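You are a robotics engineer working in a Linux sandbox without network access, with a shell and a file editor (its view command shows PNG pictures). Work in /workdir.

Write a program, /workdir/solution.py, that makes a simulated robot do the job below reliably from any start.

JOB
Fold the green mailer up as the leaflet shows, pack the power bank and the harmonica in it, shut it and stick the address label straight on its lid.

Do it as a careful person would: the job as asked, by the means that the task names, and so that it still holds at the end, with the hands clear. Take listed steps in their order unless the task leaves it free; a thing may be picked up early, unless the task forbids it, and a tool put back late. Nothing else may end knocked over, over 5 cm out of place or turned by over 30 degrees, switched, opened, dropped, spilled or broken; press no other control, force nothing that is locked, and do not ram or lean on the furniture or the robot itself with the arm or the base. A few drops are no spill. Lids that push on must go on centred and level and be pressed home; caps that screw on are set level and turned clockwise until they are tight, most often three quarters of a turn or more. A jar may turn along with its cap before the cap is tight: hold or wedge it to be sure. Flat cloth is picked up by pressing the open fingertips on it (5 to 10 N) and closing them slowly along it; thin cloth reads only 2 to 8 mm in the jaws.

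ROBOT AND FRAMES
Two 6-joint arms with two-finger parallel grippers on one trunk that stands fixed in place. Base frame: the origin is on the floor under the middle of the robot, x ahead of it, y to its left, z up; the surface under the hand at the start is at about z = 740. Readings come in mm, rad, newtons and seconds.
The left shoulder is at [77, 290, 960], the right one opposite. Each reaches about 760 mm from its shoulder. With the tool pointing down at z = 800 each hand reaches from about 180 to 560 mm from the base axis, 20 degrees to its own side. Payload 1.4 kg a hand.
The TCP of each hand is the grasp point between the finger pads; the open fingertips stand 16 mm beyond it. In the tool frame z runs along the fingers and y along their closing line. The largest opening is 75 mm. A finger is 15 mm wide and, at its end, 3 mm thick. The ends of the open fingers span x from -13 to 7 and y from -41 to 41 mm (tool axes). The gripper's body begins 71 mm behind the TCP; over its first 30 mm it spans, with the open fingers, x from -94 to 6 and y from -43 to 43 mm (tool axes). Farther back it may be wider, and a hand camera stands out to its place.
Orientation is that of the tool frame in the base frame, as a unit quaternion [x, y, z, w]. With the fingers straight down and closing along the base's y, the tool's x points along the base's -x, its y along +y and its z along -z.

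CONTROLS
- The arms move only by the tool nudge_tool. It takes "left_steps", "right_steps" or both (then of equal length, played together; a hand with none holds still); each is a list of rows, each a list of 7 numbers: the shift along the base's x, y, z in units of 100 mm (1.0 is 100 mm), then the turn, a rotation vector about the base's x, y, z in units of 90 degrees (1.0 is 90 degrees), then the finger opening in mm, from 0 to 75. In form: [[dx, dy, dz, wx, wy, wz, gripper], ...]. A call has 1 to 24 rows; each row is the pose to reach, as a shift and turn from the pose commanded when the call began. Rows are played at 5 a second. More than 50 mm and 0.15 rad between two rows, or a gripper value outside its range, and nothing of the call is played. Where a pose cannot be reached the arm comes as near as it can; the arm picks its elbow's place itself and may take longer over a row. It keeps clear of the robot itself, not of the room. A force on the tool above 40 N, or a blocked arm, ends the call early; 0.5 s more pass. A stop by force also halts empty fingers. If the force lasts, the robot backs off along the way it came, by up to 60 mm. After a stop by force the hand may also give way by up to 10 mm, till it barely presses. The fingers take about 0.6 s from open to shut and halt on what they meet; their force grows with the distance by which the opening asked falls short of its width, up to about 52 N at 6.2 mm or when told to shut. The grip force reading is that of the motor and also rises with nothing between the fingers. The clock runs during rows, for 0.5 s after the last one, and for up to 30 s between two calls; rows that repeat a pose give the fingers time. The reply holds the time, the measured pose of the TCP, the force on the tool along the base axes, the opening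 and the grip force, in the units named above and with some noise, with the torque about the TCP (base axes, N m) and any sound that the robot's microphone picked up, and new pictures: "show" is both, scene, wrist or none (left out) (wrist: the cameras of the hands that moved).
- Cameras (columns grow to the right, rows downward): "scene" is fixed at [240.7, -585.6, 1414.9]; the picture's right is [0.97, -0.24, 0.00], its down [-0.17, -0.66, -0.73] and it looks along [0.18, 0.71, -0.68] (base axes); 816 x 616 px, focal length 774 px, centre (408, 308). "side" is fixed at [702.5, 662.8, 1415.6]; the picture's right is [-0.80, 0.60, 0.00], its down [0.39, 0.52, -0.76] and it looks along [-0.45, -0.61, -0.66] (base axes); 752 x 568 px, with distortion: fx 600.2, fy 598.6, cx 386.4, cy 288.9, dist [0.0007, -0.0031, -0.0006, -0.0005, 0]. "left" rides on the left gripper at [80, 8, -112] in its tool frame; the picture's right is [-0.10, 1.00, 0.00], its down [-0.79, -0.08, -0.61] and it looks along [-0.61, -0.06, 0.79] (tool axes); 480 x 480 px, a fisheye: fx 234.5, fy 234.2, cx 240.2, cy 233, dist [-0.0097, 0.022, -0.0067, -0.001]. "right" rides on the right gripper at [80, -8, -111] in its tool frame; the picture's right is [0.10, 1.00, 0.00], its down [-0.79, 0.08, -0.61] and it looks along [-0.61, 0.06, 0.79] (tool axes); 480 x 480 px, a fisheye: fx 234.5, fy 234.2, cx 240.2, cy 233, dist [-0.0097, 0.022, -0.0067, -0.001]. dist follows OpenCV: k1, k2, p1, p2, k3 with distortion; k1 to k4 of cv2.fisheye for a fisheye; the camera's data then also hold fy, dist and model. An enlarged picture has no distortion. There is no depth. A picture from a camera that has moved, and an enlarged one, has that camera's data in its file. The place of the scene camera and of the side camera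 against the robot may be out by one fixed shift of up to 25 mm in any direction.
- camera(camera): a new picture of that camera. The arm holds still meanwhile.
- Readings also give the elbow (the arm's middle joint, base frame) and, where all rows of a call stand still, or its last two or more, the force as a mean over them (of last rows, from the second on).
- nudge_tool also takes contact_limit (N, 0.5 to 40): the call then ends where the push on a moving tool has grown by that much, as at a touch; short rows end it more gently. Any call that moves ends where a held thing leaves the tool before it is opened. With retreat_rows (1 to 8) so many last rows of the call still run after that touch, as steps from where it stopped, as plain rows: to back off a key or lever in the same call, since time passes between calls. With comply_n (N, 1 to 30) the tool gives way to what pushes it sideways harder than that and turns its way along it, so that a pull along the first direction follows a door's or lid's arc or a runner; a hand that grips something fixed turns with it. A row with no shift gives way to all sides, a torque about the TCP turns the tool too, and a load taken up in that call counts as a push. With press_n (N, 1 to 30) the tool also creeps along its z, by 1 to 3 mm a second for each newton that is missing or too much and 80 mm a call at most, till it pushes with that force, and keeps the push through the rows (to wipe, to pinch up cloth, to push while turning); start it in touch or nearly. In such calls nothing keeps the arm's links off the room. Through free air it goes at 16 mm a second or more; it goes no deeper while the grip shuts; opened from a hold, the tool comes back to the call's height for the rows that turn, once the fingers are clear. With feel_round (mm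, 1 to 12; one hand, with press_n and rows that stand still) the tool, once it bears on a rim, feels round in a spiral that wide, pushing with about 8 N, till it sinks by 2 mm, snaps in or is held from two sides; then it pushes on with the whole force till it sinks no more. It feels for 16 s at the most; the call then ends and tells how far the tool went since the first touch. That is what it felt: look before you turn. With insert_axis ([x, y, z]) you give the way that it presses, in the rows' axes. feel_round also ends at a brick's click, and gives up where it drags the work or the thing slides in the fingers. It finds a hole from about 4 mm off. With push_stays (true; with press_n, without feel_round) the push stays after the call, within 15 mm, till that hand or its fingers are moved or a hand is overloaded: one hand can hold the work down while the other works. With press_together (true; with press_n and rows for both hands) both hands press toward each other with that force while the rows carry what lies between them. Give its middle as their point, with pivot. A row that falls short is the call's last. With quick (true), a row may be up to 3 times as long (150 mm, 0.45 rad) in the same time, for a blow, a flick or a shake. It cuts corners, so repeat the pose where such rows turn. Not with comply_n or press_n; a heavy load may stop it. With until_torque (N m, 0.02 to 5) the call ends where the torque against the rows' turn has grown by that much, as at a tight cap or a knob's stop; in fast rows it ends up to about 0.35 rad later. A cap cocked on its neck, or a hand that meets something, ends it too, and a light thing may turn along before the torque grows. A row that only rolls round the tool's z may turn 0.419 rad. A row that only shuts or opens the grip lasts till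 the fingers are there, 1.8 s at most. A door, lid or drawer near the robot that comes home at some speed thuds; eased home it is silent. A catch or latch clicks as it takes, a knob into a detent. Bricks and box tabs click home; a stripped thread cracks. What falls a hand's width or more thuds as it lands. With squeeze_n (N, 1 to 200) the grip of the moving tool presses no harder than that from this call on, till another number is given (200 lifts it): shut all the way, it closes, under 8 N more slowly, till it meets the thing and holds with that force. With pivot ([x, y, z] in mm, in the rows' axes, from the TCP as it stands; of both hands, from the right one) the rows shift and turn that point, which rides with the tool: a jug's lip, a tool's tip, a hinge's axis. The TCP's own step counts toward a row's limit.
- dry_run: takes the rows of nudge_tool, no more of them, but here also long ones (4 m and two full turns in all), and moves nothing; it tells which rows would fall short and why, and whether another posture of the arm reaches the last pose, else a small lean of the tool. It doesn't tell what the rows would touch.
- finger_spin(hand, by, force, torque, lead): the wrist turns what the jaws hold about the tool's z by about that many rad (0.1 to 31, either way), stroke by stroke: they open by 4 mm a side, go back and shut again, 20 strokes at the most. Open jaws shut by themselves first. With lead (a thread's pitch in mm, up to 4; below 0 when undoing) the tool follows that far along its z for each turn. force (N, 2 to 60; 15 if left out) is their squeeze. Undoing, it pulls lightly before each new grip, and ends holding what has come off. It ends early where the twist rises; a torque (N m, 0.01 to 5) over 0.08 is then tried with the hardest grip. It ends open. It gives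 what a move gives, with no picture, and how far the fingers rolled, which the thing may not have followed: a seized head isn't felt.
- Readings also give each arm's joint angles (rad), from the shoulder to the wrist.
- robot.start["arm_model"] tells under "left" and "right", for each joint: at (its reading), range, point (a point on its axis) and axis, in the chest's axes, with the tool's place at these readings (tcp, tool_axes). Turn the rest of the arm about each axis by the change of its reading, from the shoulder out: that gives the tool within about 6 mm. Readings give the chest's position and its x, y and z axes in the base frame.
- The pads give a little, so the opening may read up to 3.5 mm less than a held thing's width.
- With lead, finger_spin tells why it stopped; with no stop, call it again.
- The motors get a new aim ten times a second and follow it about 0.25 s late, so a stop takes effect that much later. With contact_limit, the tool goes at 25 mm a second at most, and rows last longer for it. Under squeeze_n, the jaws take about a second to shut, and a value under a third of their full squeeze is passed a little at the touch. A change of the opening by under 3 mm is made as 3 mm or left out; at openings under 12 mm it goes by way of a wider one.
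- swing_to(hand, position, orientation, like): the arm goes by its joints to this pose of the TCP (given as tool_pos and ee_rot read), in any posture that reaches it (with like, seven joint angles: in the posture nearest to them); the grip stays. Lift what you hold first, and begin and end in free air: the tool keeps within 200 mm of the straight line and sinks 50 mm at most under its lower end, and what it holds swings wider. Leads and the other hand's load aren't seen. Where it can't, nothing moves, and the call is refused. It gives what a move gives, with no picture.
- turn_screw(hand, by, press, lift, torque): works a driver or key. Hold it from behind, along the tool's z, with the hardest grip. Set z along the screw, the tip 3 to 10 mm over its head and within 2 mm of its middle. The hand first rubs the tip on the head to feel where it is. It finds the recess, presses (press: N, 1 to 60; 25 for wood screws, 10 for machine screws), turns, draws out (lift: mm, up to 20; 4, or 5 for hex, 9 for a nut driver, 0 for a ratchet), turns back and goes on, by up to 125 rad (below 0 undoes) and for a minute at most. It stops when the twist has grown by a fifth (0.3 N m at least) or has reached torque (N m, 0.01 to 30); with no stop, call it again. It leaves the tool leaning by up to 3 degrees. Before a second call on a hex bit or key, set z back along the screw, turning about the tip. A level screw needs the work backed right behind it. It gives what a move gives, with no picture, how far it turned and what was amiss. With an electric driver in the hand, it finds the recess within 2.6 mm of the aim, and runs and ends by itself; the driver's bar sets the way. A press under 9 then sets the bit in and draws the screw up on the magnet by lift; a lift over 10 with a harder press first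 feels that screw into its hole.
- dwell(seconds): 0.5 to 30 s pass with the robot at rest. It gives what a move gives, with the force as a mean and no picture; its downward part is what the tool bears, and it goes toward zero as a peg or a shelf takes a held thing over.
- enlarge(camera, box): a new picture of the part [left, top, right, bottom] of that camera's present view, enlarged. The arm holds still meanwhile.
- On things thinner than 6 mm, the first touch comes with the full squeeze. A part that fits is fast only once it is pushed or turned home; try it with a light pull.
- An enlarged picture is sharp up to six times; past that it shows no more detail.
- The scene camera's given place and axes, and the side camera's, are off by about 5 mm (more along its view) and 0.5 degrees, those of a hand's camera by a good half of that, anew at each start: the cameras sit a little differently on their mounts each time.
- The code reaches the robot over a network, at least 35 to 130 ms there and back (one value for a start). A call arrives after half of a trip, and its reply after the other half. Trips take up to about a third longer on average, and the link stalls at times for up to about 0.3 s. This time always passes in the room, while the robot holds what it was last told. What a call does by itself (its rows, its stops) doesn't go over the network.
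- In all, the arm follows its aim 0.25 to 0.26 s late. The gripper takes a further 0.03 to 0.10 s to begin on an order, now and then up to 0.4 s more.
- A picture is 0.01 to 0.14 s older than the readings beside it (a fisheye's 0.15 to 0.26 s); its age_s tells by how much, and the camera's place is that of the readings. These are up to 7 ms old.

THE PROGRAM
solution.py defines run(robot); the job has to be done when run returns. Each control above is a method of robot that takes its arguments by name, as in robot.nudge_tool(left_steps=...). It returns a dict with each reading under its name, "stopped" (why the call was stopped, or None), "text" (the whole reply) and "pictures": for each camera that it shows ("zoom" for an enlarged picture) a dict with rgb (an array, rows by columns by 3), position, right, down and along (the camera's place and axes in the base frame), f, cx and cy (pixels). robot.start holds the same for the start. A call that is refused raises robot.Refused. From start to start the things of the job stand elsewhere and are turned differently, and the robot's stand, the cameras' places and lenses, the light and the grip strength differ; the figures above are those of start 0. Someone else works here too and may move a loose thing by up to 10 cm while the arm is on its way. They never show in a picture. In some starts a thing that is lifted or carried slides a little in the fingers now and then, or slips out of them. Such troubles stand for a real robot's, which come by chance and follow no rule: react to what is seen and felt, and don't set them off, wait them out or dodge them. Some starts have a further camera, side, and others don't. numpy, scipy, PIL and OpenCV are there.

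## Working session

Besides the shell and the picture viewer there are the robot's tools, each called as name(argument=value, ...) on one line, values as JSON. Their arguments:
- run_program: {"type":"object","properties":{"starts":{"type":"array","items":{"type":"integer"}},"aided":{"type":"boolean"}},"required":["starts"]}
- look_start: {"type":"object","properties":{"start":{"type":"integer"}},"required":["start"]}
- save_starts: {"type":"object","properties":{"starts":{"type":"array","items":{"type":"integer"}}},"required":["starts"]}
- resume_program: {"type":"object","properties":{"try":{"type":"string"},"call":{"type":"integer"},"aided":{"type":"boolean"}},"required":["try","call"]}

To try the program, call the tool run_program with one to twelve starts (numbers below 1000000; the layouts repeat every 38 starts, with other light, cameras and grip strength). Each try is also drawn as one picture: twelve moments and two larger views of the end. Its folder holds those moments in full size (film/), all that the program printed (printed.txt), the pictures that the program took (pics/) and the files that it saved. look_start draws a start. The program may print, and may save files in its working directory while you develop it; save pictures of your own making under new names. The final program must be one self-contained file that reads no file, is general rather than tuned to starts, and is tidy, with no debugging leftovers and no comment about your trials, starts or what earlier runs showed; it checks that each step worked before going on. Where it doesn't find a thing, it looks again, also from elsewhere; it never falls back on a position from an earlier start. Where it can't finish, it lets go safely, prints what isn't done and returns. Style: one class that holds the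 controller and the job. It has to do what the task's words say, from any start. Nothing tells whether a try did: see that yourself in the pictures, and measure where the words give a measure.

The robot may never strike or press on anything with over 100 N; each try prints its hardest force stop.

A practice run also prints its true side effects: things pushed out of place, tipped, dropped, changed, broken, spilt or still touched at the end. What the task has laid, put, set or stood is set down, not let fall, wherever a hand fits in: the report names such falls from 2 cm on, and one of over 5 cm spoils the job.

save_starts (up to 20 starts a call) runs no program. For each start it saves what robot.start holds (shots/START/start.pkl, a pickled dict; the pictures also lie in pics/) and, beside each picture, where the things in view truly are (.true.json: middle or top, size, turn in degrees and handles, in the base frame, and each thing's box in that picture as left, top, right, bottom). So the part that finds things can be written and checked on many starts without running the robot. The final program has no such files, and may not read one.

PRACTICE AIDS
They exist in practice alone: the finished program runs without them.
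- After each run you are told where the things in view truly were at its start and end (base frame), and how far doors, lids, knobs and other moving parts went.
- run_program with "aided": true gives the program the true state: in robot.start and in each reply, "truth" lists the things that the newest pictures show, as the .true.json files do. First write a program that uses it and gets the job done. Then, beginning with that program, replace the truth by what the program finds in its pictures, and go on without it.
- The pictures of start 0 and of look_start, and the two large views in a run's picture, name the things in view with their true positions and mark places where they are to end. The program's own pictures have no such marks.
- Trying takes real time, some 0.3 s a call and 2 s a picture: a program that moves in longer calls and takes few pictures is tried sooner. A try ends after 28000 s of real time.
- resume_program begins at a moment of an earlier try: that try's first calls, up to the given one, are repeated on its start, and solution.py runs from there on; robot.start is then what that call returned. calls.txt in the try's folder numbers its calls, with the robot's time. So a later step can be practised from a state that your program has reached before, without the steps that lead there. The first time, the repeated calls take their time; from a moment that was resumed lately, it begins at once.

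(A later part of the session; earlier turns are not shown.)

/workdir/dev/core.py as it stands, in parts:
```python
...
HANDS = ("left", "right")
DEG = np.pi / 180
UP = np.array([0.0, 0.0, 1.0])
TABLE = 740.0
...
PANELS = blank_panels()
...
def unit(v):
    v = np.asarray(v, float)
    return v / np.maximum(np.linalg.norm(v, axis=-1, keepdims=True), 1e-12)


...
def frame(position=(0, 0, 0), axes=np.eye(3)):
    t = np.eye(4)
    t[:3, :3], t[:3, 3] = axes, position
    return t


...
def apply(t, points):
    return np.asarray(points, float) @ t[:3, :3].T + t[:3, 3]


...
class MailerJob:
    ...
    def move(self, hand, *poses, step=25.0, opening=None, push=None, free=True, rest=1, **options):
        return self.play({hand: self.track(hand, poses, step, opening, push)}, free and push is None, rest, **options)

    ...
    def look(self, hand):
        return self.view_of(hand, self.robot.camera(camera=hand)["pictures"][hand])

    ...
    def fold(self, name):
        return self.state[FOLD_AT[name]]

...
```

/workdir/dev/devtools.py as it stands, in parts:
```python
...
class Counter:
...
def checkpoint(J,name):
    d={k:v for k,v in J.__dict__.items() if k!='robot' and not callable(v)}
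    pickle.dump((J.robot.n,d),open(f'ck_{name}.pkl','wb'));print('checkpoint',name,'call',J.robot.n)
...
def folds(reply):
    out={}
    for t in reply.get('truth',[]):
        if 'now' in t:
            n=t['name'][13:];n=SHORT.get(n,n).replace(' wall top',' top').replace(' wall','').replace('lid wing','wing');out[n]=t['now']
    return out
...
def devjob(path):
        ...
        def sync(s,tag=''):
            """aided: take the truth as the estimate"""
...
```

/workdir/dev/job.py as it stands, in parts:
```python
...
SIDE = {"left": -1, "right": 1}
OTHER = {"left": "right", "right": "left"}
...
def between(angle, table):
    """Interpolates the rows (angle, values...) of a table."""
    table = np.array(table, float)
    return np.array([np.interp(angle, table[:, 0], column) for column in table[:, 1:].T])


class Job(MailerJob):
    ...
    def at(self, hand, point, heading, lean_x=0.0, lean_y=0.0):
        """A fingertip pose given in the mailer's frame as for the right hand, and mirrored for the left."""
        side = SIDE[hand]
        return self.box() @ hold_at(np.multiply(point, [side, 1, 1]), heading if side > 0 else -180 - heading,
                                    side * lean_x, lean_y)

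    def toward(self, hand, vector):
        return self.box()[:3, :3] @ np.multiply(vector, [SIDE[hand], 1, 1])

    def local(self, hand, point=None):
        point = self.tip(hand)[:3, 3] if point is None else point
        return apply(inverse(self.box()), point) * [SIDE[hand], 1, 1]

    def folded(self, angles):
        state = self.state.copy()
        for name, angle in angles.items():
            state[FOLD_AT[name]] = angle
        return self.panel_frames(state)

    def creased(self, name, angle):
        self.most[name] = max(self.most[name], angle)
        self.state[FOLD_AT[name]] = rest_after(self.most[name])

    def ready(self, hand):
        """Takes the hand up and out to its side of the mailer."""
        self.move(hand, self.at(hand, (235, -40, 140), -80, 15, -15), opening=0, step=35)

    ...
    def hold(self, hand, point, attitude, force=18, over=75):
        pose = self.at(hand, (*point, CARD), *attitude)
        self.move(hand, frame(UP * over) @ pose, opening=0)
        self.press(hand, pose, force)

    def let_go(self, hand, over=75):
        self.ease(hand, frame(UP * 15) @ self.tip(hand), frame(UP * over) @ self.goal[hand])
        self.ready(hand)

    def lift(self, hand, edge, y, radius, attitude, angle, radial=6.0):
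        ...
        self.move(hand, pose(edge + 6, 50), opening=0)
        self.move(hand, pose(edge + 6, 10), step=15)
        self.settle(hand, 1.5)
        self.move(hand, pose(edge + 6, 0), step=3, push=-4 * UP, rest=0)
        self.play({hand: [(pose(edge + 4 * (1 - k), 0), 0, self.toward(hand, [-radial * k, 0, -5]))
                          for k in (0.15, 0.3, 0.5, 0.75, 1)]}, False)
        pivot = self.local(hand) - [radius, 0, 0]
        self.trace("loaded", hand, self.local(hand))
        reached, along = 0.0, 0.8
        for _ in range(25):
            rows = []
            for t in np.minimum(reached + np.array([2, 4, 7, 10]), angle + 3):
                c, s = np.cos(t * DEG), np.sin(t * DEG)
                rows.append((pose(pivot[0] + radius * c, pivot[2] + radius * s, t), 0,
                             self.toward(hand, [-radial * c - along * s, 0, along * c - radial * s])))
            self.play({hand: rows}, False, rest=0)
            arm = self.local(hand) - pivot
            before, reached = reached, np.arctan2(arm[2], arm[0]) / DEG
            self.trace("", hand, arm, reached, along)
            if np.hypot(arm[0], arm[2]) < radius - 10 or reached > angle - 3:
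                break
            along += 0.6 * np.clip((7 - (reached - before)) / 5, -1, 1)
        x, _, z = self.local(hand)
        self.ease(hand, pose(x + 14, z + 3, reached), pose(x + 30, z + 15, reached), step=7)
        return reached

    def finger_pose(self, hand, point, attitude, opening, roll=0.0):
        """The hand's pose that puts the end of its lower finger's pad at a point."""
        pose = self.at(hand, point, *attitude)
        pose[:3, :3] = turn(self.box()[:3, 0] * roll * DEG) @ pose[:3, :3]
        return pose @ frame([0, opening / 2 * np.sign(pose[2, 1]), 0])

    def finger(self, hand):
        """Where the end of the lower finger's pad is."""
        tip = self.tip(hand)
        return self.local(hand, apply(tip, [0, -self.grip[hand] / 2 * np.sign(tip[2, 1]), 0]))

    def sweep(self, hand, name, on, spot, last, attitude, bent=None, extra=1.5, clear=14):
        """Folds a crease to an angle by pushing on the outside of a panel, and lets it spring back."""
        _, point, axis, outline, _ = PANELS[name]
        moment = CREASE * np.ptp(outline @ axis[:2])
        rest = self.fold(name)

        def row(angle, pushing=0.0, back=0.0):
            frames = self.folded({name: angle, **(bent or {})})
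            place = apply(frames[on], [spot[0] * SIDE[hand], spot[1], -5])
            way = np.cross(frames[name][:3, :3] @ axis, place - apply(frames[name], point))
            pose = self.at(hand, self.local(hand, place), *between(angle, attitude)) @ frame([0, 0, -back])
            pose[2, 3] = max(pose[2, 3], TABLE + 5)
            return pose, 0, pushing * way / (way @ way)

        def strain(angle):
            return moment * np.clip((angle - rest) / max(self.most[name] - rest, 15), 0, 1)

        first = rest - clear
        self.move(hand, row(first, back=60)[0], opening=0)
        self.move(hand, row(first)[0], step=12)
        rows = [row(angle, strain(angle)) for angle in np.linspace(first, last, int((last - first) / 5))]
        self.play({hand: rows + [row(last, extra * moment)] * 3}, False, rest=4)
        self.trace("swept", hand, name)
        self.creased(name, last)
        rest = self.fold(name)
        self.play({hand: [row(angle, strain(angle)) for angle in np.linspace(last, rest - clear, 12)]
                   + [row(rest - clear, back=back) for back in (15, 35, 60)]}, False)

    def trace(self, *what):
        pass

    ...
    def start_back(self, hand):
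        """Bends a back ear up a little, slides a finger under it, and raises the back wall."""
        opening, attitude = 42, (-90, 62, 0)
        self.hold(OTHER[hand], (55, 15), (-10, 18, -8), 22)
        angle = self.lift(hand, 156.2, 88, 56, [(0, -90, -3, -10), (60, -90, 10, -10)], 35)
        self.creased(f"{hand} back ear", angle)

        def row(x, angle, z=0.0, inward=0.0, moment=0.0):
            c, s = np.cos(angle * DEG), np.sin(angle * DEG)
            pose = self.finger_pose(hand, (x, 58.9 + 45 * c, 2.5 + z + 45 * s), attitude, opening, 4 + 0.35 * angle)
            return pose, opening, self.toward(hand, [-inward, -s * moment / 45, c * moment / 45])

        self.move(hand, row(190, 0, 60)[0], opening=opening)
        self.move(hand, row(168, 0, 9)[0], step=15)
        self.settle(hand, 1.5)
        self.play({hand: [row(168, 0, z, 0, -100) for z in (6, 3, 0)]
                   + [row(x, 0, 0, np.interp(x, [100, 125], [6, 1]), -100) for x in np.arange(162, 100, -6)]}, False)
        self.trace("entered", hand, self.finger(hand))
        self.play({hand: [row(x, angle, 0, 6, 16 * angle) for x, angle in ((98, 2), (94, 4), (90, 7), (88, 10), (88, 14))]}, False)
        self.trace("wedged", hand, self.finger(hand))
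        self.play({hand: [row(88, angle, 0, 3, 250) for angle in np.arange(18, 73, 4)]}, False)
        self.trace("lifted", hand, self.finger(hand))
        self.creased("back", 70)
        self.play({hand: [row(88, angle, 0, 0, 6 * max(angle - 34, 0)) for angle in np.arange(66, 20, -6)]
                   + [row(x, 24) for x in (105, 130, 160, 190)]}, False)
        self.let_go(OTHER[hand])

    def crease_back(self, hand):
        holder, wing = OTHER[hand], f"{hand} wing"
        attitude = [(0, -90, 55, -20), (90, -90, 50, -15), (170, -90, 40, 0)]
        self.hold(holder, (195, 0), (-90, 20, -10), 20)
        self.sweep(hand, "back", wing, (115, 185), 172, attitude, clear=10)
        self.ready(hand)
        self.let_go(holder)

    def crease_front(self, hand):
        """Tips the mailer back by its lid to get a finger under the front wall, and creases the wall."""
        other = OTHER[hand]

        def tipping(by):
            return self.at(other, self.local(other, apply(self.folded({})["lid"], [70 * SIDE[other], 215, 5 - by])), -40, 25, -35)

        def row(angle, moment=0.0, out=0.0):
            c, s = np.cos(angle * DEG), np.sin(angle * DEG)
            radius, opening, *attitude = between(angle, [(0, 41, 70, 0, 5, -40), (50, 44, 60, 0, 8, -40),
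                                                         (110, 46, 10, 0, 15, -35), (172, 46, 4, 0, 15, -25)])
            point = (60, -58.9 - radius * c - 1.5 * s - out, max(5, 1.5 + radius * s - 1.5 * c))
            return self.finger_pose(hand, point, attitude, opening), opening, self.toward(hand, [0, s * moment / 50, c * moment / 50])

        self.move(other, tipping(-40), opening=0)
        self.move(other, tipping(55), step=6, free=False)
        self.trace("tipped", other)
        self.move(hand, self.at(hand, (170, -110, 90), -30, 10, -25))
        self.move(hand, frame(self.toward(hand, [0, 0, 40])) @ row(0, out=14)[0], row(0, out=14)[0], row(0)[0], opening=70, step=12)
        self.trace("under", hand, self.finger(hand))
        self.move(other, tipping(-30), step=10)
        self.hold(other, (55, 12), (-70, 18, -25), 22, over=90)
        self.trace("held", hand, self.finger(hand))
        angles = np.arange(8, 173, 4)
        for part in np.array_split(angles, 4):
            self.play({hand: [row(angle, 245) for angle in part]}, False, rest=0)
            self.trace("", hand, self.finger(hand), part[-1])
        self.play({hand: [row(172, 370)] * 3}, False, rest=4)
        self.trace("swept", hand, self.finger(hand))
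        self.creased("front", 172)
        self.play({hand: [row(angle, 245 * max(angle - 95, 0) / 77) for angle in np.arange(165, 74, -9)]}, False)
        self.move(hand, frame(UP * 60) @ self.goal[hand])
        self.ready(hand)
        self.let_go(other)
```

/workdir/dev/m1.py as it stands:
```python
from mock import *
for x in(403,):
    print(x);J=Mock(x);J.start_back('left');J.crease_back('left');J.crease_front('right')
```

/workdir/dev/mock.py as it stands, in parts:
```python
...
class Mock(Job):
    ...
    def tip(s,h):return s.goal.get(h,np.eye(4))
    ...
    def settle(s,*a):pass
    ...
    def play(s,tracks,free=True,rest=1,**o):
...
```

View /workdir/view/a.png

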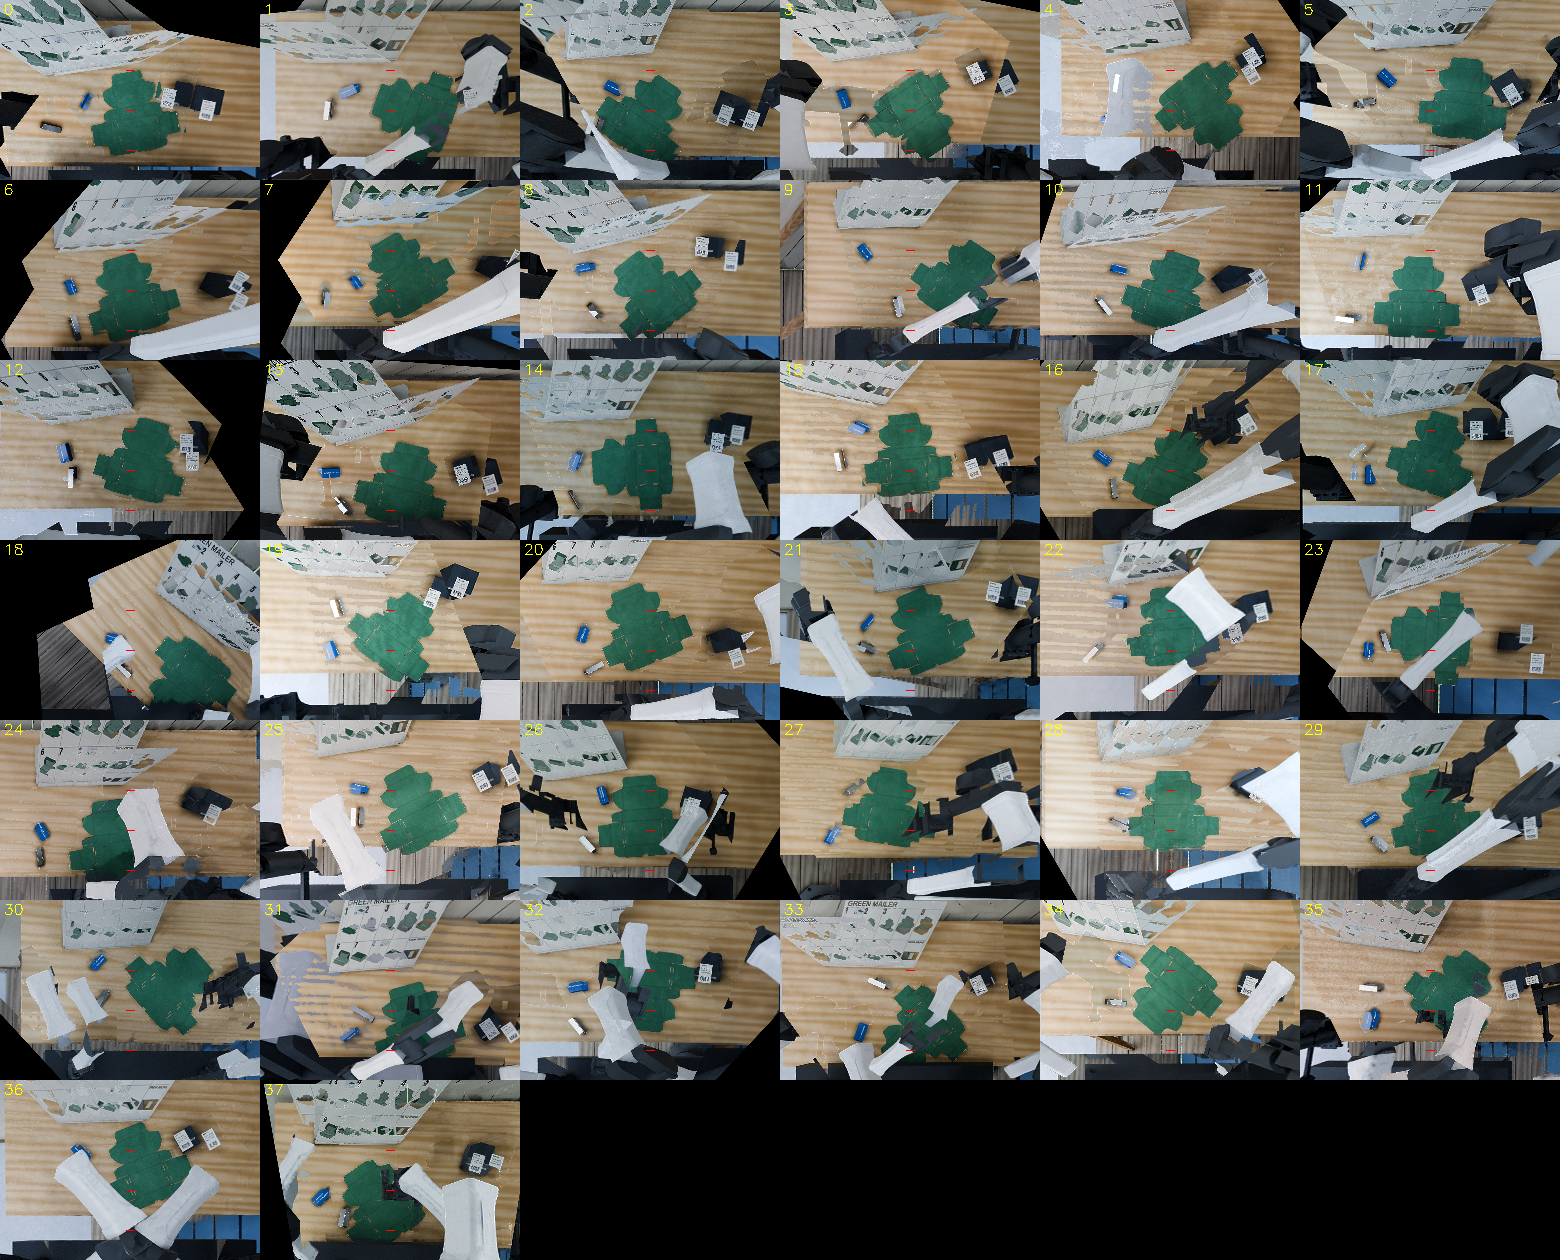

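```bash
cd /workdir; python3 - <<'E'
s=open('dev/job.py').read()
s=s.replace('215, 5 - by])), -40, 25, -35)','215, 5 - by])), -10, 20, -52)')
s=s.replace('self.hold(other, (55, 12), (-70, 18, -25), 22, over=90)','self.hold(other, (50, 5), (-25, 25, -15), 16, over=60)')
s=s.replace('self.sweep(hand, "back", wing, (115, 185), 172,','self.sweep(hand, "back", wing, (115, 185), 165,')
s=s.replace('np.arange(8, 173, 4)','np.arange(9, 166, 4)').replace('row(172, 370)','row(165, 300)').replace('self.creased("front", 172)','self.creased("front", 165)')
s=s.replace('(110, 46, 10, 0, 15, -35), (172, 46, 4, 0, 15, -25)','(110, 46, 10, 0, 18, -35), (172, 46, 4, 0, 22, -20)').replace("point = (60,","point = (72,")
s=s.replace('245 * max(angle - 95, 0) / 77) for angle in np.arange(165, 74, -9)','245 * max(angle - 91, 0) / 74) for angle in np.arange(158, 70, -9)')
open('dev/job.py','w').write(s)
E
cd dev; python3 m1.py; cd ..
cat > solution.py <<'E'
import sys
sys.path.insert(0,'/workdir/dev')
from job import *
from devtools import *
def run(robot):
    J=devjob('/workdir/runs/019_start29/ck_can.pkl')(robot)
    for h in HANDS:J.ready(h)
    J.look('left')
    J.start_back('left');J.sync('started');checkpoint(J,'a')
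    if J.fold('back')<15:return
    J.crease_back('left');J.look('right');J.ready('right');J.sync('back');checkpoint(J,'b')
    if J.fold('back')<75:return
    J.crease_front('right');J.sync('front');checkpoint(J,'c')
E
```

```text
403
  start_back:158/hold:73 offset 5 ('r',[55,15,3])
  start_back:170 l:left back ear -6 ([0,27,-36],[104,103,21])
  start_back:178 l:left wing -5 ([-33,27,-36],[78,93,43])
  crease_back:186/sweep:141 l:left wing -4 ([2,-4,-28],[123,173,54])
  crease_front:205 l:lid -5 ([0,-6,-36],[70,88,158])
  crease_front:205 l:tuck -12 ([-6,12,-62],[70,94,158])
  crease_front:215 arms -12 [72,-13,16]
  crease_front:220 r:front -1 ([2,8,-28],[72,-32,44])
```

resume_program(try="runs/019_start29", call=44, aided=true)

```text
start 29: the program ran to its end; ended at 143 s after 27 calls; force stops 0; side effects: none; picture: runs/027_start29/film.png
truly, at the start (base frame, mm): green mailer middle [404.0, -6.0, 741.0], turned -78.0 degrees; power bank middle [446.0, 327.0, 749.0], turned -57.0 degrees; green mailer inside top [408.0, -6.0, 743.0], turned -78.0 degrees; harmonica middle [325.0, 286.0, 749.0], turned -133.0 degrees; address label middle [359.0, -351.0, 815.0], turned -85.0 degrees; green mailer right front ear middle [345.0, -148.0, 741.0], turned to -0.0 degrees (shut 90.0, open 0.0); green mailer left inner wall middle [364.0, 186.0, 741.0], turned to 0.0 degrees (shut 90.0, open 0.0); green mailer left wall top middle [370.0, 155.0, 741.0], turned to 0.0 degrees (shut 90.0, open 0.0); green mailer front wall middle [318.0, -24.0, 741.0], turned to 0.0 degrees (shut 90.0, open 0.0); green mailer left outer wall middle [377.0, 123.0, 741.0], turned to -0.0 degrees (shut 90.0, open 0.0); green mailer right outer wall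 middle [431.0, -136.0, 741.0], turned to -0.0 degrees (shut 90.0, open 0.0); green mailer right wall top middle [438.0, -168.0, 741.0], turned to 0.0 degrees (shut 90.0, open 0.0); green mailer left back ear middle [463.0, 135.0, 741.0], turned to 0.0 degrees (shut 90.0, open 0.0); green mailer right inner wall middle [445.0, -199.0, 741.0], turned to 0.0 degrees (shut 90.0, open 0.0); green mailer left front ear middle [293.0, 99.0, 741.0], turned to -0.0 degrees (shut 90.0, open 0.0); green mailer right back ear middle [515.0, -112.0, 741.0], turned to 0.0 degrees (shut 90.0, open 0.0)
truly, at the end (base frame, mm): green mailer middle [396.0, -10.0, 751.0], turned -82.0 degrees; power bank middle [446.0, 327.0, 749.0], turned -57.0 degrees; green mailer inside top [400.0, -9.0, 752.0], turned -82.0 degrees; harmonica middle [325.0, 286.0, 749.0], turned -133.0 degrees; address label middle [359.0, -351.0, 815.0], turned -85.0 degrees; green mailer left back ear middle [464.0, 126.0, 748.0], turned to 12.8 degrees (shut 90.0, open 0.0); green mailer left lid wing middle [554.0, 126.0, 742.0], turned to -0.9 degrees (shut 90.0, open 0.0); green mailer left inner wall middle [370.0, 185.0, 751.0], turned to -0.0 degrees (shut 90.0, open 0.0); green mailer left wall top middle [374.0, 154.0, 751.0], turned to 0.1 degrees (shut 90.0, open 0.0); green mailer left outer wall middle [378.0, 122.0, 751.0], turned to 0.0 degrees (shut 90.0, open 0.0); green mailer right inner wall middle [422.0, -204.0, 751.0], turned to -0.0 degrees (shut 90.0, open 0.0); label feeder middle [400.0, -347.0, 777.0], turned -85.0 degrees; green mailer right wall top middle [418.0, -173.0, 751.0], turned to 0.1 degrees (shut 90.0, open 0.0); green mailer right front ear middle [328.0, -146.0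, 764.0], turned to 1.0 degrees (shut 90.0, open 0.0); green mailer right outer wall middle [413.0, -141.0, 751.0], turned to 0.5 degrees (shut 90.0, open 0.0); green mailer back wall middle [483.0, 2.0, 742.0], turned to 9.5 degrees (shut 90.0, open 0.0)
truly, parts that move: green mailer right front ear turns from 90 (shut) to 0 (open) degrees: -0 at the start, -0 to 1 on the way, 1 at the end; green mailer left inner wall turns from 90 (shut) to 0 (open) degrees: 0 at the start, 0 to 0 on the way, -0 at the end; green mailer left wall top turns from 90 (shut) to 0 (open) degrees: 0 at the start, 0 to 0.1 on the way, 0.1 at the end; green mailer front wall turns from 90 (shut) to 0 (open) degrees: 0 at the start, 0 to 0 on the way, 0 at the end; green mailer left outer wall turns from 90 (shut) to 0 (open) degrees: -0 at the start, -0 to -0 on the way, 0 at the end; green mailer right outer wall turns from 90 (shut) to 0 (open) degrees: -0 at the start, -0 to 0.8 on the way, 0.5 at the end; green mailer right wall top turns from 90 (shut) to 0 (open) degrees: 0 at the start, 0 to 0.1 on the way, 0.1 at the end; green mailer left back ear turns from 90 (shut) to 0 (open) degrees: 0 at the start, 0 to 30.5 on the way, 12.8 at the end
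#55 loaded [155.7  83.8   2.1] err [-3.0 -4.2  2.1] {}
   [53.9 -1.3  3.2] 3.4 0.8 {Lback ear: 3}
   [53.5 -0.6  5.6] 6.0 1.2 {Lback ear: 5}
   [52.8 -0.5  9.2] 9.9 1.8 {Lback ear: 9}
   [52.2 -0.3 11.5] 12.5 2.1 {Lback ear: 11}
   [51.4 -0.3 13.8] 15.0 2.7 {Lback ear: 14}
   [49.9 -0.2 18.4] 20.2 3.2 {Lback ear: 19}
   [45.5  0.1 28.6] 32.2 3.4 {Lback ear: 30}
#66 entered [101.9 107.1   4.3] err [-0.3  3.0  1.7] {Lback ear: 29, back: 3}
#67 wedged [ 92.5 105.8   7.1] err [ 4.5  3.3 -6.2] {Lback ear: 29, back: 9}
#68 lifted [99.9 69.1 22.3] err [ 10.9  -4.1 -22.7] {Lback ear: 30, back: 31}
started #71 [396.0, -10.0, 751.0] -82.0 9 {'Lback ear': 12.8, 'Lwing': -0.9, 'Rfront ear': 1.0, 'back': 9.5}
checkpoint a call 71
```

```bash
cd /workdir; python3 - <<'E'
s=open('dev/job.py').read()
a=s.index('    def sweep(');b=s.index('    def trace(')
s=s[:a]+'''    def drive(self, hand, row, values, push, most, chunk=4):
        """Follows rows (pose, opening, way, side push), pushing along the way as hard as it takes to keep up."""
        parts = np.array_split(values, max(1, len(values) // chunk))
        for k, part in enumerate(parts + [values[-1:]] * 4):
            rows = [row(value) for value in part]
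            self.play({hand: [(pose, opening, way * push + side) for pose, opening, way, side in rows]}, False, rest=0)
            behind = (rows[-1][0][:3, 3] - self.tip(hand)[:3, 3]) @ rows[-1][2]
            self.trace("", hand, part[-1], behind, push)
            if k >= len(parts) - 1 and (behind < 2 or push >= most):
                break
            push = np.clip(push + 0.18 * behind, 0, most)
        return push, behind

    def release(self, hand, row, values, push):
        """Goes back along such rows, easing the push off."""
        shares = np.clip(np.linspace(0.8, -0.3, len(values)), 0, 1)
        self.play({hand: [(pose, opening, (way * push + side) * share)
                          for (pose, opening, way, side), share in zip(map(row, values), shares)]}, False, rest=0)

    def sweep(self, hand, name, on, spot, last, attitude, push, most, clear=14):
        """Folds a crease to an angle by pushing on the outside of a panel, and lets it spring back."""
        _, point, axis, _, _ = PANELS[name]

        def row(angle, back=0.0):
            frames = self.folded({name: angle})
            place = apply(frames[on], [spot[0] * SIDE[hand], spot[1], -5])
            way = np.cross(frames[name][:3, :3] @ axis, place - apply(frames[name], point))
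            pose = self.at(hand, self.local(hand, place), *between(angle, attitude)) @ frame([0, 0, -back])
            pose[2, 3] = max(pose[2, 3], TABLE + 5)
            return pose, 0, unit(way), 0

        first = self.fold(name) - clear
        self.move(hand, row(first, back=60)[0], opening=0)
        self.move(hand, row(first)[0], step=12)
        push, behind = self.drive(hand, row, np.linspace(first, last, int((last - first) / 4))[1:], push, most)
        self.creased(name, last)
        first = self.fold(name) - clear
        self.release(hand, row, np.linspace(last, first, 12), push)
        self.move(hand, row(first, back=60)[0], step=15, free=False)

'''+s[b:]
a=s.index('        def row(x, angle, z=0.0');b=s.index('        self.let_go(OTHER[hand])\n\n    def crease_back')
s=s[:a]+'''        def pose(x, z=0.0, angle=0.0):
            c, s = np.cos(angle * DEG), np.sin(angle * DEG)
            return self.finger_pose(hand, (x, 58.9 + 47 * c, 2.5 + z + 47 * s), attitude, opening, 4 + 0.35 * angle)

        def row(angle):
            way = self.toward(hand, [0, -np.sin(angle * DEG), np.cos(angle * DEG)])
            return pose(86, 0, angle), opening, way, self.toward(hand, [-4, 0, 0])

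        self.move(hand, pose(190, 60), opening=opening)
        self.move(hand, pose(168, 9), step=15)
        self.settle(hand, 1.5)
        rows = [(pose(168, z), opening, -2 * UP) for z in (6, 3, 0)]
        rows += [(pose(x), opening, self.toward(hand, [np.interp(x, [100, 125], [-6, -1]), 0, -2])) for x in range(162, 100, -6)]
        rows += [(pose(x, 0, angle), opening, self.toward(hand, [-6, 0, angle / 2.5]))
                 for x, angle in ((98, 2), (94, 4), (90, 7), (86, 10), (86, 14))]
        self.play({hand: rows}, False)
        self.trace("wedged", hand, self.finger(hand))
        push, behind = self.drive(hand, row, np.arange(16, 73, 4), 7, 16, chunk=3)
        self.trace("lifted", hand, self.finger(hand))
        self.creased("back", 70)
        self.release(hand, row, np.arange(66, 20, -6), push)
        self.move(hand, pose(190, 0, 24), step=15, free=False)
'''+s[b:]
s=s.replace("165, attitude, clear=10)","168, attitude, 2, 9, clear=10)")
a=s.index('        def row(angle, moment=0.0, out=0.0)');b=s.index('        self.move(other, tipping(-40)')
s=s[:a]+'''        def row(angle, out=0.0):
            c, s = np.cos(angle * DEG), np.sin(angle * DEG)
            radius, opening, *attitude = between(angle, [(0, 41, 70, 0, 5, -40), (50, 44, 60, 0, 8, -40),
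                                                         (110, 46, 10, 0, 18, -35), (172, 46, 4, 0, 22, -20)])
            point = (72, -58.9 - radius * c - 1.5 * s - out, max(5, 1.5 + radius * s - 1.5 * c))
            return self.finger_pose(hand, point, attitude, opening), opening, self.toward(hand, [0, s, c]), 0

'''+s[b:]
a=s.index('        angles = np.arange(9, 166, 4)');b=s.index('        self.move(hand, frame(UP * 60) @ self.goal[hand])')
s=s[:a]+'''        push, behind = self.drive(hand, row, np.arange(9, 166, 4), 4, 16)
        self.trace("swept", hand, self.finger(hand))
        self.creased("front", 165)
        self.release(hand, row, np.arange(158, 70, -9), push)
'''+s[b:]
s=s.replace('215, 5 - by])), -10, 20, -52)','215, 5 - by])), -10, 20, -60)').replace("(50, 5), (-25, 25, -15), 16, over=60)","(55, 5), (-30, 30, -12), 16, over=60)")
s=s.replace("reached, along = 0.0, 0.8","reached, along = 0.0, 1.5").replace("along += 0.6 *","along += 0.7 *")
open('dev/job.py','w').write(s)
E
cd dev; python3 m1.py
```

```text
403
  start_back:170/hold:73 offset 5 ('r',[55,15,3])
  start_back:189 l:left back ear -5 ([0,27,-36],[98,105,21])
  start_back:194/release:138 l:left back ear -7 ([-2,29,-45],[76,98,40])
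  start_back:194/release:138 l:left wing -7 ([-59,33,-62],[76,92,48])
  crease_back:202/sweep:155 l:left wing -4 ([2,-4,-28],[123,173,54])
  crease_front:221 l:lid -6 ([-2,-8,-45],[70,95,160])
  crease_front:221 l:tuck -12 ([-19,12,-62],[70,95,160])
  crease_front:227/hold:72 l:lid -10 ([-69,36,-81],[55,5,63])
  crease_front:227/hold:72 l:left wing 3 ([-53,36,-95],[55,5,63])
  crease_front:227/hold:73 l:tuck -17 ([-81,17,-182],[55,5,11])
  crease_front:227/hold:73 l:left wing -4 ([-81,17,-182],[55,5,3])
  crease_front:229/drive:127 arms 3 [72,-13,16]
  crease_front:232/release:138 r:front -1 ([2,8,-28],[72,-32,44])
```

resume_program(try="runs/019_start29", call=44, aided=true)

```text
start 29: the program ran to its end; ended at 235 s after 79 calls; force stops 0; side effects: none; picture: runs/028_start29/film.png
truly, at the start (base frame, mm): green mailer middle [404.0, -6.0, 741.0], turned -78.0 degrees; power bank middle [446.0, 327.0, 749.0], turned -57.0 degrees; green mailer inside top [408.0, -6.0, 743.0], turned -78.0 degrees; harmonica middle [325.0, 286.0, 749.0], turned -133.0 degrees; address label middle [359.0, -351.0, 815.0], turned -85.0 degrees; green mailer right front ear middle [345.0, -148.0, 741.0], turned to -0.0 degrees (shut 90.0, open 0.0); green mailer left inner wall middle [364.0, 186.0, 741.0], turned to 0.0 degrees (shut 90.0, open 0.0); green mailer left wall top middle [370.0, 155.0, 741.0], turned to 0.0 degrees (shut 90.0, open 0.0); green mailer front wall middle [318.0, -24.0, 741.0], turned to 0.0 degrees (shut 90.0, open 0.0); green mailer left outer wall middle [377.0, 123.0, 741.0], turned to -0.0 degrees (shut 90.0, open 0.0); green mailer right outer wall middle [431.0, -136.0, 741.0], turned to -0.0 degrees (shut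 90.0, open 0.0); green mailer right wall top middle [438.0, -168.0, 741.0], turned to 0.0 degrees (shut 90.0, open 0.0); green mailer left back ear middle [463.0, 135.0, 741.0], turned to 0.0 degrees (shut 90.0, open 0.0); green mailer right inner wall middle [445.0, -199.0, 741.0], turned to 0.0 degrees (shut 90.0, open 0.0); green mailer left front ear middle [293.0, 99.0, 741.0], turned to -0.0 degrees (shut 90.0, open 0.0); green mailer right back ear middle [515.0, -112.0, 741.0], turned to 0.0 degrees (shut 90.0, open 0.0)
truly, at the end (base frame, mm): green mailer middle [403.0, -19.0, 751.0], turned -79.0 degrees; power bank middle [446.0, 327.0, 749.0], turned -57.0 degrees; green mailer inside top [407.0, -19.0, 752.0], turned -79.0 degrees; harmonica middle [325.0, 286.0, 749.0], turned -133.0 degrees; address label middle [359.0, -351.0, 815.0], turned -85.0 degrees; label feeder middle [400.0, -347.0, 777.0], turned -85.0 degrees; green mailer left inner wall middle [367.0, 174.0, 751.0], turned to -0.0 degrees (shut 90.0, open 0.0); green mailer right inner wall middle [440.0, -213.0, 751.0], turned to 0.1 degrees (shut 90.0, open 0.0); green mailer right front ear middle [343.0, -159.0, 766.0], turned to 1.2 degrees (shut 90.0, open 0.0); green mailer left wall top middle [372.0, 142.0, 751.0], turned to 0.1 degrees (shut 90.0, open 0.0); green mailer right wall top middle [434.0, -181.0, 751.0], turned to -0.1 degrees (shut 90.0, open 0.0); green mailer left front ear middle [296.0, 88.0, 766.0], turned to 0.0 degrees (shut 90.0, open 0.0); green mailer right outer wall middle [428.0, -150.0, 751.0], turned to 0.0 degrees (shut 90.0, open 0.0); green mailer left outer wall middle [379.0, 111.0, 751.0], turned to -0.0 degrees (shut 90.0, open 0.0);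 green mailer left back ear middle [464.0, 120.0, 748.0], turned to 12.9 degrees (shut 90.0, open 0.0); green mailer right back ear middle [511.0, -127.0, 742.0], turned to 1.0 degrees (shut 90.0, open 0.0)
truly, parts that move: green mailer right front ear turns from 90 (shut) to 0 (open) degrees: -0 at the start, -0 to 2.7 on the way, 1.2 at the end; green mailer left inner wall turns from 90 (shut) to 0 (open) degrees: 0 at the start, 0 to 0 on the way, -0 at the end; green mailer left wall top turns from 90 (shut) to 0 (open) degrees: 0 at the start, 0 to 0.1 on the way, 0.1 at the end; green mailer front wall turns from 90 (shut) to 0 (open) degrees: 0 at the start, -0.1 to 0.3 on the way, 0.3 at the end; green mailer left outer wall turns from 90 (shut) to 0 (open) degrees: -0 at the start, -0 to -0 on the way, -0 at the end; green mailer right outer wall turns from 90 (shut) to 0 (open) degrees: -0 at the start, -0 to 2.9 on the way, 0 at the end; green mailer right wall top turns from 90 (shut) to 0 (open) degrees: 0 at the start, -0.1 to 0.1 on the way, -0.1 at the end; green mailer left back ear turns from 90 (shut) to 0 (open) degrees: 0 at the start, 0 to 32.5 on the way, 12.9 at the end
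ed [ 88.6 112.1  10.8] err [ 2.5  7.1 -3.2] {Lback ear: 29, back: 12}
   24 3.7 7 {Lback ear: 29, Router: 2, back: 18, Rfront ear: 2}
   36 4.9 7.7 {Lback ear: 28, Lwing: -3, Router: 3, back: 24, Rfront ear: 2}
   48 4.2 8.5 {Lback ear: 27, Lwing: -5, Router: 3, back: 28, Rback ear: 1, Rfront ear: 3}
   60 -1.9 9.3 {Lback ear: 26, Lwing: -4, Router: 2, back: 30, Rback ear: 1, Rfront ear: 2}
   72 -12.3 9.0 {Lback ear: 26, Lwing: -2, back: 30, Rback ear: 1, Rfront ear: 1}
#73 lifted [96.2 51.2 23.8] err [  9.5 -20.4 -23.0] {Lback ear: 26, Lwing: -2, back: 30, Rback ear: 1, Rfront ear: 1}
started #77 [393.0, -21.0, 742.0] -81.0 0 {'Lback ear': 13.0, 'Lwing': -1.5, 'Rfront ear': 1.3, 'Router': 0.6, 'lid': -0.9}
checkpoint a call 77
   45.3 -2.9 2 {Lwing: -2, Lback ear: 13, Rfront ear: 1, Rback ear: 1, back: 11}
   66.5 -6.1 1.5 {Lback ear: 13, Rfront ear: 1, Rback ear: 1, Lwing: -2, back: 11}
   83.4 -0.8 0.4 {Rfront ear: 1, Rback ear: 1, Lback ear: 13, Lwing: -2}
   100.3 -2.0 0.2 {Rfront ear: 1, Rback ear: 1, Lback ear: 13, Lwing: -2}
   117.2 -0.7 0.0 {Rfront ear: 1, Rback ear: 1, Lback ear: 13}
   134.2 -2.6 0.0 {Rfront ear: 1, Rback ear: 1, Lback ear: 13}
   151.1 -4.0 0.0 {Rfront ear: 1, Rback ear: 1, Lback ear: 13}
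   168.0 -1.6 0.0 {Rfront ear: 1, Rback ear: 1}
back #98 [393.0, -21.0, 742.0] -81.0 0 {'Rfront ear': 1.3, 'Lback ear': 12.9, 'Rback ear': 1.0}
checkpoint b call 98
#100 tipped err [-0.5 -1.7 -3.7] {Lback ear: 13, Lwing: -2, back: 11, Rfront ear: 1}
#102 under [ 69.1 -97.1   7.1] err [-2.6  2.7  2.2] {Rfront ear: 1, Lback ear: 13, back: 10, Lwing: -2, Rback ear: 1}
#108 held [ 69.0 -96.4   6.9] err [-2.8  3.4  2.0] {Rfront ear: 1, Lback ear: 13, back: 10}
   21 -18.0 4 {Rfront ear: 1, Lback ear: 13, back: 10}
   37 -3.8 0.8 {Rfront ear: 1, Lback ear: 13, back: 10}
   53 -2.2 0.1 {Rfront ear: 1, Lback ear: 13, back: 10}
   69 0.7 0.0 {Rfront ear: 1, Lback ear: 13, back: 10}
   85 1.4 0.1 {Rfront ear: 1, Lback ear: 13, back: 10}
   101 -0.2 0.4 {Rfront ear: 1, Lback ear: 13, back: 10}
   117 -2.0 0.3 {Rfront ear: 1, Lback ear: 13, back: 10}
   133 0.2 0.0 {Rfront ear: 1, Lback ear: 13, back: 10}
   149 0.4 0.0 {Rfront ear: 1, Lback ear: 13, back: 10}
   165 -0.3 0.1 {Rfront ear: 1, Lback ear: 13, back: 10, Rback ear: 1}
#118 swept [ 71.3 -15.4  14.3] err [-0.7 -0.6 -0.5] {Rfront ear: 1, Lback ear: 13, back: 10, Rback ear: 1}
front #123 [403.0, -19.0, 751.0] -79.0 9 {'Rfront ear': 1.2, 'Lback ear': 12.9, 'Rback ear': 1.0}
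checkpoint c call 123
```

```bash
cd /workdir; python3 - <<'E'
s=open('dev/job.py').read()
s=s.replace('self.hold(OTHER[hand], (55, 15), (-10, 18, -8), 22)','self.hold(OTHER[hand], (15, 15), (-15, 16, -8), 21)')
s=s.replace("return pose(86, 0, angle), opening, way, self.toward(hand, [-4, 0, 0])","return pose(93, 0, angle), opening, way, self.toward(hand, [-2, 0, 0])")
s=s.replace("""self.toward(hand, [-6, 0, angle / 2.5]))
                 for x, angle in ((98, 2), (94, 4), (90, 7), (86, 10), (86, 14))]""","""self.toward(hand, [angle / 4 - 6, 0, angle / 2.5]))
                 for x, angle in ((99, 2), (96, 4), (93, 7), (93, 10), (93, 14))]""")
a=s.index("        push, behind = self.drive(hand, row, np.arange(16, 73");b=s.index('    def crease_front')
s=s[:a]+'''        push, behind = self.drive(hand, row, np.arange(16, 33, 4), 7, 11, chunk=3)
        self.trace("lifted", hand, self.finger(hand))
        self.creased("back", 28)
        self.release(hand, row, np.arange(28, 3, -6), push)
        self.move(hand, pose(175, 2), pose(200, 50), step=15, free=False)

    def crease_back(self, hand):
        holder, wing = OTHER[hand], f"{hand} wing"
        attitude = [(0, -90, 54, -12), (90, -90, 50, -15), (170, -90, 40, 0)]
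        self.sweep(hand, "back", wing, (118, 185), 82, attitude, 2, 7, clear=8)
        self.let_go(holder)
        self.trace("half", hand)
        self.hold(holder, (195, 0), (-90, 20, -10), 20)
        self.sweep(hand, "back", wing, (115, 185), 168, attitude, 1, 9, clear=10)
        self.ready(hand)
        self.let_go(holder)

'''+s[b:]
s=s.replace("(55, 5), (-30, 30, -12), 16, over=60)","(55, -5), (-25, 28, -22), 16, over=60)")
open('dev/job.py','w').write(s)
E
cd dev; python3 m1.py; cd ..
cat > solution.py <<'E'
import sys
sys.path.insert(0,'/workdir/dev')
from job import *
from devtools import *
def run(robot):
    J=devjob('/workdir/runs/019_start29/ck_can.pkl')(robot)
    for h in HANDS:J.ready(h)
    J.look('left')
    J.start_back('left');J.sync('started');checkpoint(J,'a')
    if J.fold('back')<5:return
    J.crease_back('left');J.robot.camera(camera='side');J.ready('right');J.sync('back');checkpoint(J,'b')
    if folds(J.reply).get('back',80)<75:return
    J.crease_front('right');J.sync('front');checkpoint(J,'c')
E
```

```text
403
  start_back:189 l:left back ear -5 ([0,27,-36],[98,105,21])
  start_back:194/release:138 l:left back ear -7 ([-2,29,-45],[83,104,24])
  start_back:194/release:138 l:left wing 0 ([-27,25,-28],[83,104,24])
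  crease_back:200/sweep:155 l:left wing -2 ([2,4,-28],[118,185,5])
  crease_back:200/sweep:156 r:lid 4 ([-85,-36,-81],[118,81,126])
  crease_back:204/sweep:156 l:left wing -5 ([0,-6,-36],[115,56,128])
  crease_front:223 l:lid -6 ([-2,-8,-45],[70,95,160])
  crease_front:223 l:tuck -12 ([-19,12,-62],[70,95,160])
  crease_front:229/hold:73 offset 2 ('l',[55,-5,3])
  crease_front:231/drive:127 arms 2 [72,-25,38]
  crease_front:231/drive:127 arms -3 [72,-17,28]
  crease_front:231/drive:127 arms -6 [72,-13,16]
  crease_front:234/release:138 l:front -2 ([-4,-24,-81],[72,-14,21])
  crease_front:234/release:138 r:front -1 ([2,8,-28],[72,-32,44])
```

resume_program(try="runs/019_start29", call=44, aided=true)

```text
start 29: the program ran to its end; ended at 250 s after 89 calls; force stops 0; side effects: none; picture: runs/029_start29/film.png
truly, at the start (base frame, mm): green mailer middle [404.0, -6.0, 741.0], turned -78.0 degrees; power bank middle [446.0, 327.0, 749.0], turned -57.0 degrees; green mailer inside top [408.0, -6.0, 743.0], turned -78.0 degrees; harmonica middle [325.0, 286.0, 749.0], turned -133.0 degrees; address label middle [359.0, -351.0, 815.0], turned -85.0 degrees; green mailer right front ear middle [345.0, -148.0, 741.0], turned to -0.0 degrees (shut 90.0, open 0.0); green mailer left inner wall middle [364.0, 186.0, 741.0], turned to 0.0 degrees (shut 90.0, open 0.0); green mailer left wall top middle [370.0, 155.0, 741.0], turned to 0.0 degrees (shut 90.0, open 0.0); green mailer front wall middle [318.0, -24.0, 741.0], turned to 0.0 degrees (shut 90.0, open 0.0); green mailer left outer wall middle [377.0, 123.0, 741.0], turned to -0.0 degrees (shut 90.0, open 0.0); green mailer right outer wall middle [431.0, -136.0, 741.0], turned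 to -0.0 degrees (shut 90.0, open 0.0); green mailer right wall top middle [438.0, -168.0, 741.0], turned to 0.0 degrees (shut 90.0, open 0.0); green mailer left back ear middle [463.0, 135.0, 741.0], turned to 0.0 degrees (shut 90.0, open 0.0); green mailer right inner wall middle [445.0, -199.0, 741.0], turned to 0.0 degrees (shut 90.0, open 0.0); green mailer left front ear middle [293.0, 99.0, 741.0], turned to -0.0 degrees (shut 90.0, open 0.0); green mailer right back ear middle [515.0, -112.0, 741.0], turned to 0.0 degrees (shut 90.0, open 0.0)
truly, at the end (base frame, mm): green mailer middle [405.0, -3.0, 742.0], turned -86.0 degrees; power bank middle [446.0, 327.0, 749.0], turned -57.0 degrees; green mailer inside top [409.0, -3.0, 743.0], turned -86.0 degrees; harmonica middle [325.0, 286.0, 749.0], turned -133.0 degrees; address label middle [359.0, -351.0, 815.0], turned -85.0 degrees; label feeder middle [400.0, -347.0, 777.0], turned -85.0 degrees; green mailer left inner wall middle [393.0, 193.0, 742.0], turned to -0.0 degrees (shut 90.0, open 0.0); green mailer right inner wall middle [418.0, -199.0, 742.0], turned to 0.1 degrees (shut 90.0, open 0.0); green mailer left wall top middle [395.0, 162.0, 742.0], turned to 0.1 degrees (shut 90.0, open 0.0); green mailer right wall top middle [416.0, -167.0, 742.0], turned to -0.1 degrees (shut 90.0, open 0.0); green mailer left outer wall middle [397.0, 129.0, 742.0], turned to 0.0 degrees (shut 90.0, open 0.0); green mailer right outer wall middle [414.0, -135.0, 742.0], turned to 0.0 degrees (shut 90.0, open 0.0); green mailer right front ear middle [327.0, -134.0, 742.0], turned to 0.0 degrees (shut 90.0, open 0.0); green mailer left front ear middle [311.0, 117.0, 742.0], turned to 0.0 degrees (shut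 90.0, open 0.0); green mailer left back ear middle [483.0, 127.0, 751.0], turned to 14.7 degrees (shut 90.0, open 0.0); green mailer right back ear middle [500.0, -123.0, 745.0], turned to 0.0 degrees (shut 90.0, open 0.0)
truly, parts that move: green mailer right front ear turns from 90 (shut) to 0 (open) degrees: -0 at the start, -0 to -0 on the way, 0 at the end; green mailer left inner wall turns from 90 (shut) to 0 (open) degrees: 0 at the start, 0 to 0 on the way, -0 at the end; green mailer left wall top turns from 90 (shut) to 0 (open) degrees: 0 at the start, 0 to 0.1 on the way, 0.1 at the end; green mailer front wall turns from 90 (shut) to 0 (open) degrees: 0 at the start, -0.1 to 0.3 on the way, 0.3 at the end; green mailer left outer wall turns from 90 (shut) to 0 (open) degrees: -0 at the start, -0 to -0 on the way, 0 at the end; green mailer right outer wall turns from 90 (shut) to 0 (open) degrees: -0 at the start, -0.1 to -0 on the way, 0 at the end; green mailer right wall top turns from 90 (shut) to 0 (open) degrees: 0 at the start, -0.1 to 0.1 on the way, -0.1 at the end; green mailer left back ear turns from 90 (shut) to 0 (open) degrees: 0 at the start, 0 to 35.3 on the way, 14.7 at the end
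#58 loaded [157.4  84.8   2.4] err [-1.3 -3.2  2.4] {}
   [52.1 -1.6  2.6] 2.9 1.5 {Lback ear: 2}
   [51.7 -1.4  7.0] 7.7 2.1 {Lback ear: 7}
   [50.3 -1.1 12.5] 13.9 2.4 {Lback ear: 13}
   [48.4 -1.1 18.5] 20.9 2.5 {Lback ear: 19}
   [45.5 -1.0 26.0] 29.7 2.5 {Lback ear: 28}
   [44.7 -1.2 27.6] 31.7 2.2 {Lback ear: 30}
   [42.0 -1.2 31.7] 37.1 2.9 {Lback ear: 35}
#71 wedged [ 96.8 108.0  10.2] err [ 3.8  3.6 -3.6] {Lback ear: 29, back: 10}
   32 8.5 7 {Lback ear: 31, Lwing: -3, back: 22}
   32 7.0 8.5 {Lback ear: 31, Lwing: -5, back: 25}
   32 5.7 9.8 {Lback ear: 31, Lwing: -7, back: 27, lid: -1}
   32 4.2 10.8 {Lback ear: 31, Lwing: -9, back: 29, lid: -2}
   32 3.4 11.0 {Lback ear: 31, Lwing: -9, back: 29, lid: -2}
#76 lifted [ 96.5 101.2  24.9] err [ 3.3  2.3 -2.6] {Lback ear: 31, Lwing: -9, back: 29, lid: -2}
started #78 [403.0, -3.0, 741.0] -87.0 0 {'back': 8.9, 'Lback ear': 14.8, 'Lwing': -0.9}
checkpoint a call 78
   22.2 -2.1 2 {Lwing: -2, back: 6, Lback ear: 15, lid: -2}
   43.6 -2.2 1.6 {back: 6, Lwing: -2, Lback ear: 15, lid: -2}
   64.9 -3.8 1.2 {back: 6, Lback ear: 15, Lwing: -2, lid: -2}
   82.0 -1.3 0.5 {back: 6, Lback ear: 15, Lwing: -2}
#88 half err [ 1.7 -2.5 -6.0] {Lwing: -2, Lback ear: 15, lid: -2}
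   52.1 0.2 1 {Lwing: -2, Lback ear: 15, lid: -2, back: 6}
   68.7 -2.2 1.0 {Lback ear: 15, Lwing: -2, back: 6}
   85.2 -1.6 0.6 {Lback ear: 15, Lwing: -2}
   101.8 -1.9 0.4 {Lback ear: 15}
   118.3 0.3 0.0 {Lback ear: 15}
   134.9 0.2 0.1 {Lback ear: 15}
   151.4 -2.5 0.1 {}
   168.0 -2.7 0.0 {}
back #108 [403.0, -3.0, 742.0] -87.0 0 {'Lback ear': 14.8}
checkpoint b call 108
#110 tipped err [-0.5 -0.4 -0.0] {Lback ear: 15, back: 6, Lwing: -2, lid: -2}
#112 under [ 70.2 -99.6   5.5] err [-1.9  0.4  0.5] {Lback ear: 15, back: 6, Lwing: -2, lid: -2}
#118 held [ 69.6 -98.2   5.7] err [-2.5  1.7  0.8] {Lback ear: 15, back: 7}
   21 -16.6 4 {Lback ear: 15, back: 7}
   37 -5.9 1.0 {Lback ear: 15, back: 7}
   53 1.4 0.0 {Lback ear: 15, back: 7}
   69 0.3 0.3 {Lback ear: 15, back: 7}
   85 -0.3 0.3 {Lback ear: 15, back: 7}
   101 -0.7 0.3 {Lback ear: 15, back: 7}
   117 -0.0 0.1 {Lback ear: 15, back: 7}
   133 0.0 0.1 {Lback ear: 15, back: 7}
   149 -0.3 0.1 {Lback ear: 15, back: 7}
   165 0.7 0.1 {Lback ear: 15, back: 7}
#128 swept [ 72.7 -14.7  15.6] err [0.7 0.2 0.7] {Lback ear: 15, back: 7}
front #133 [405.0, -3.0, 742.0] -86.0 0 {'Lback ear': 14.7}
checkpoint c call 133
```

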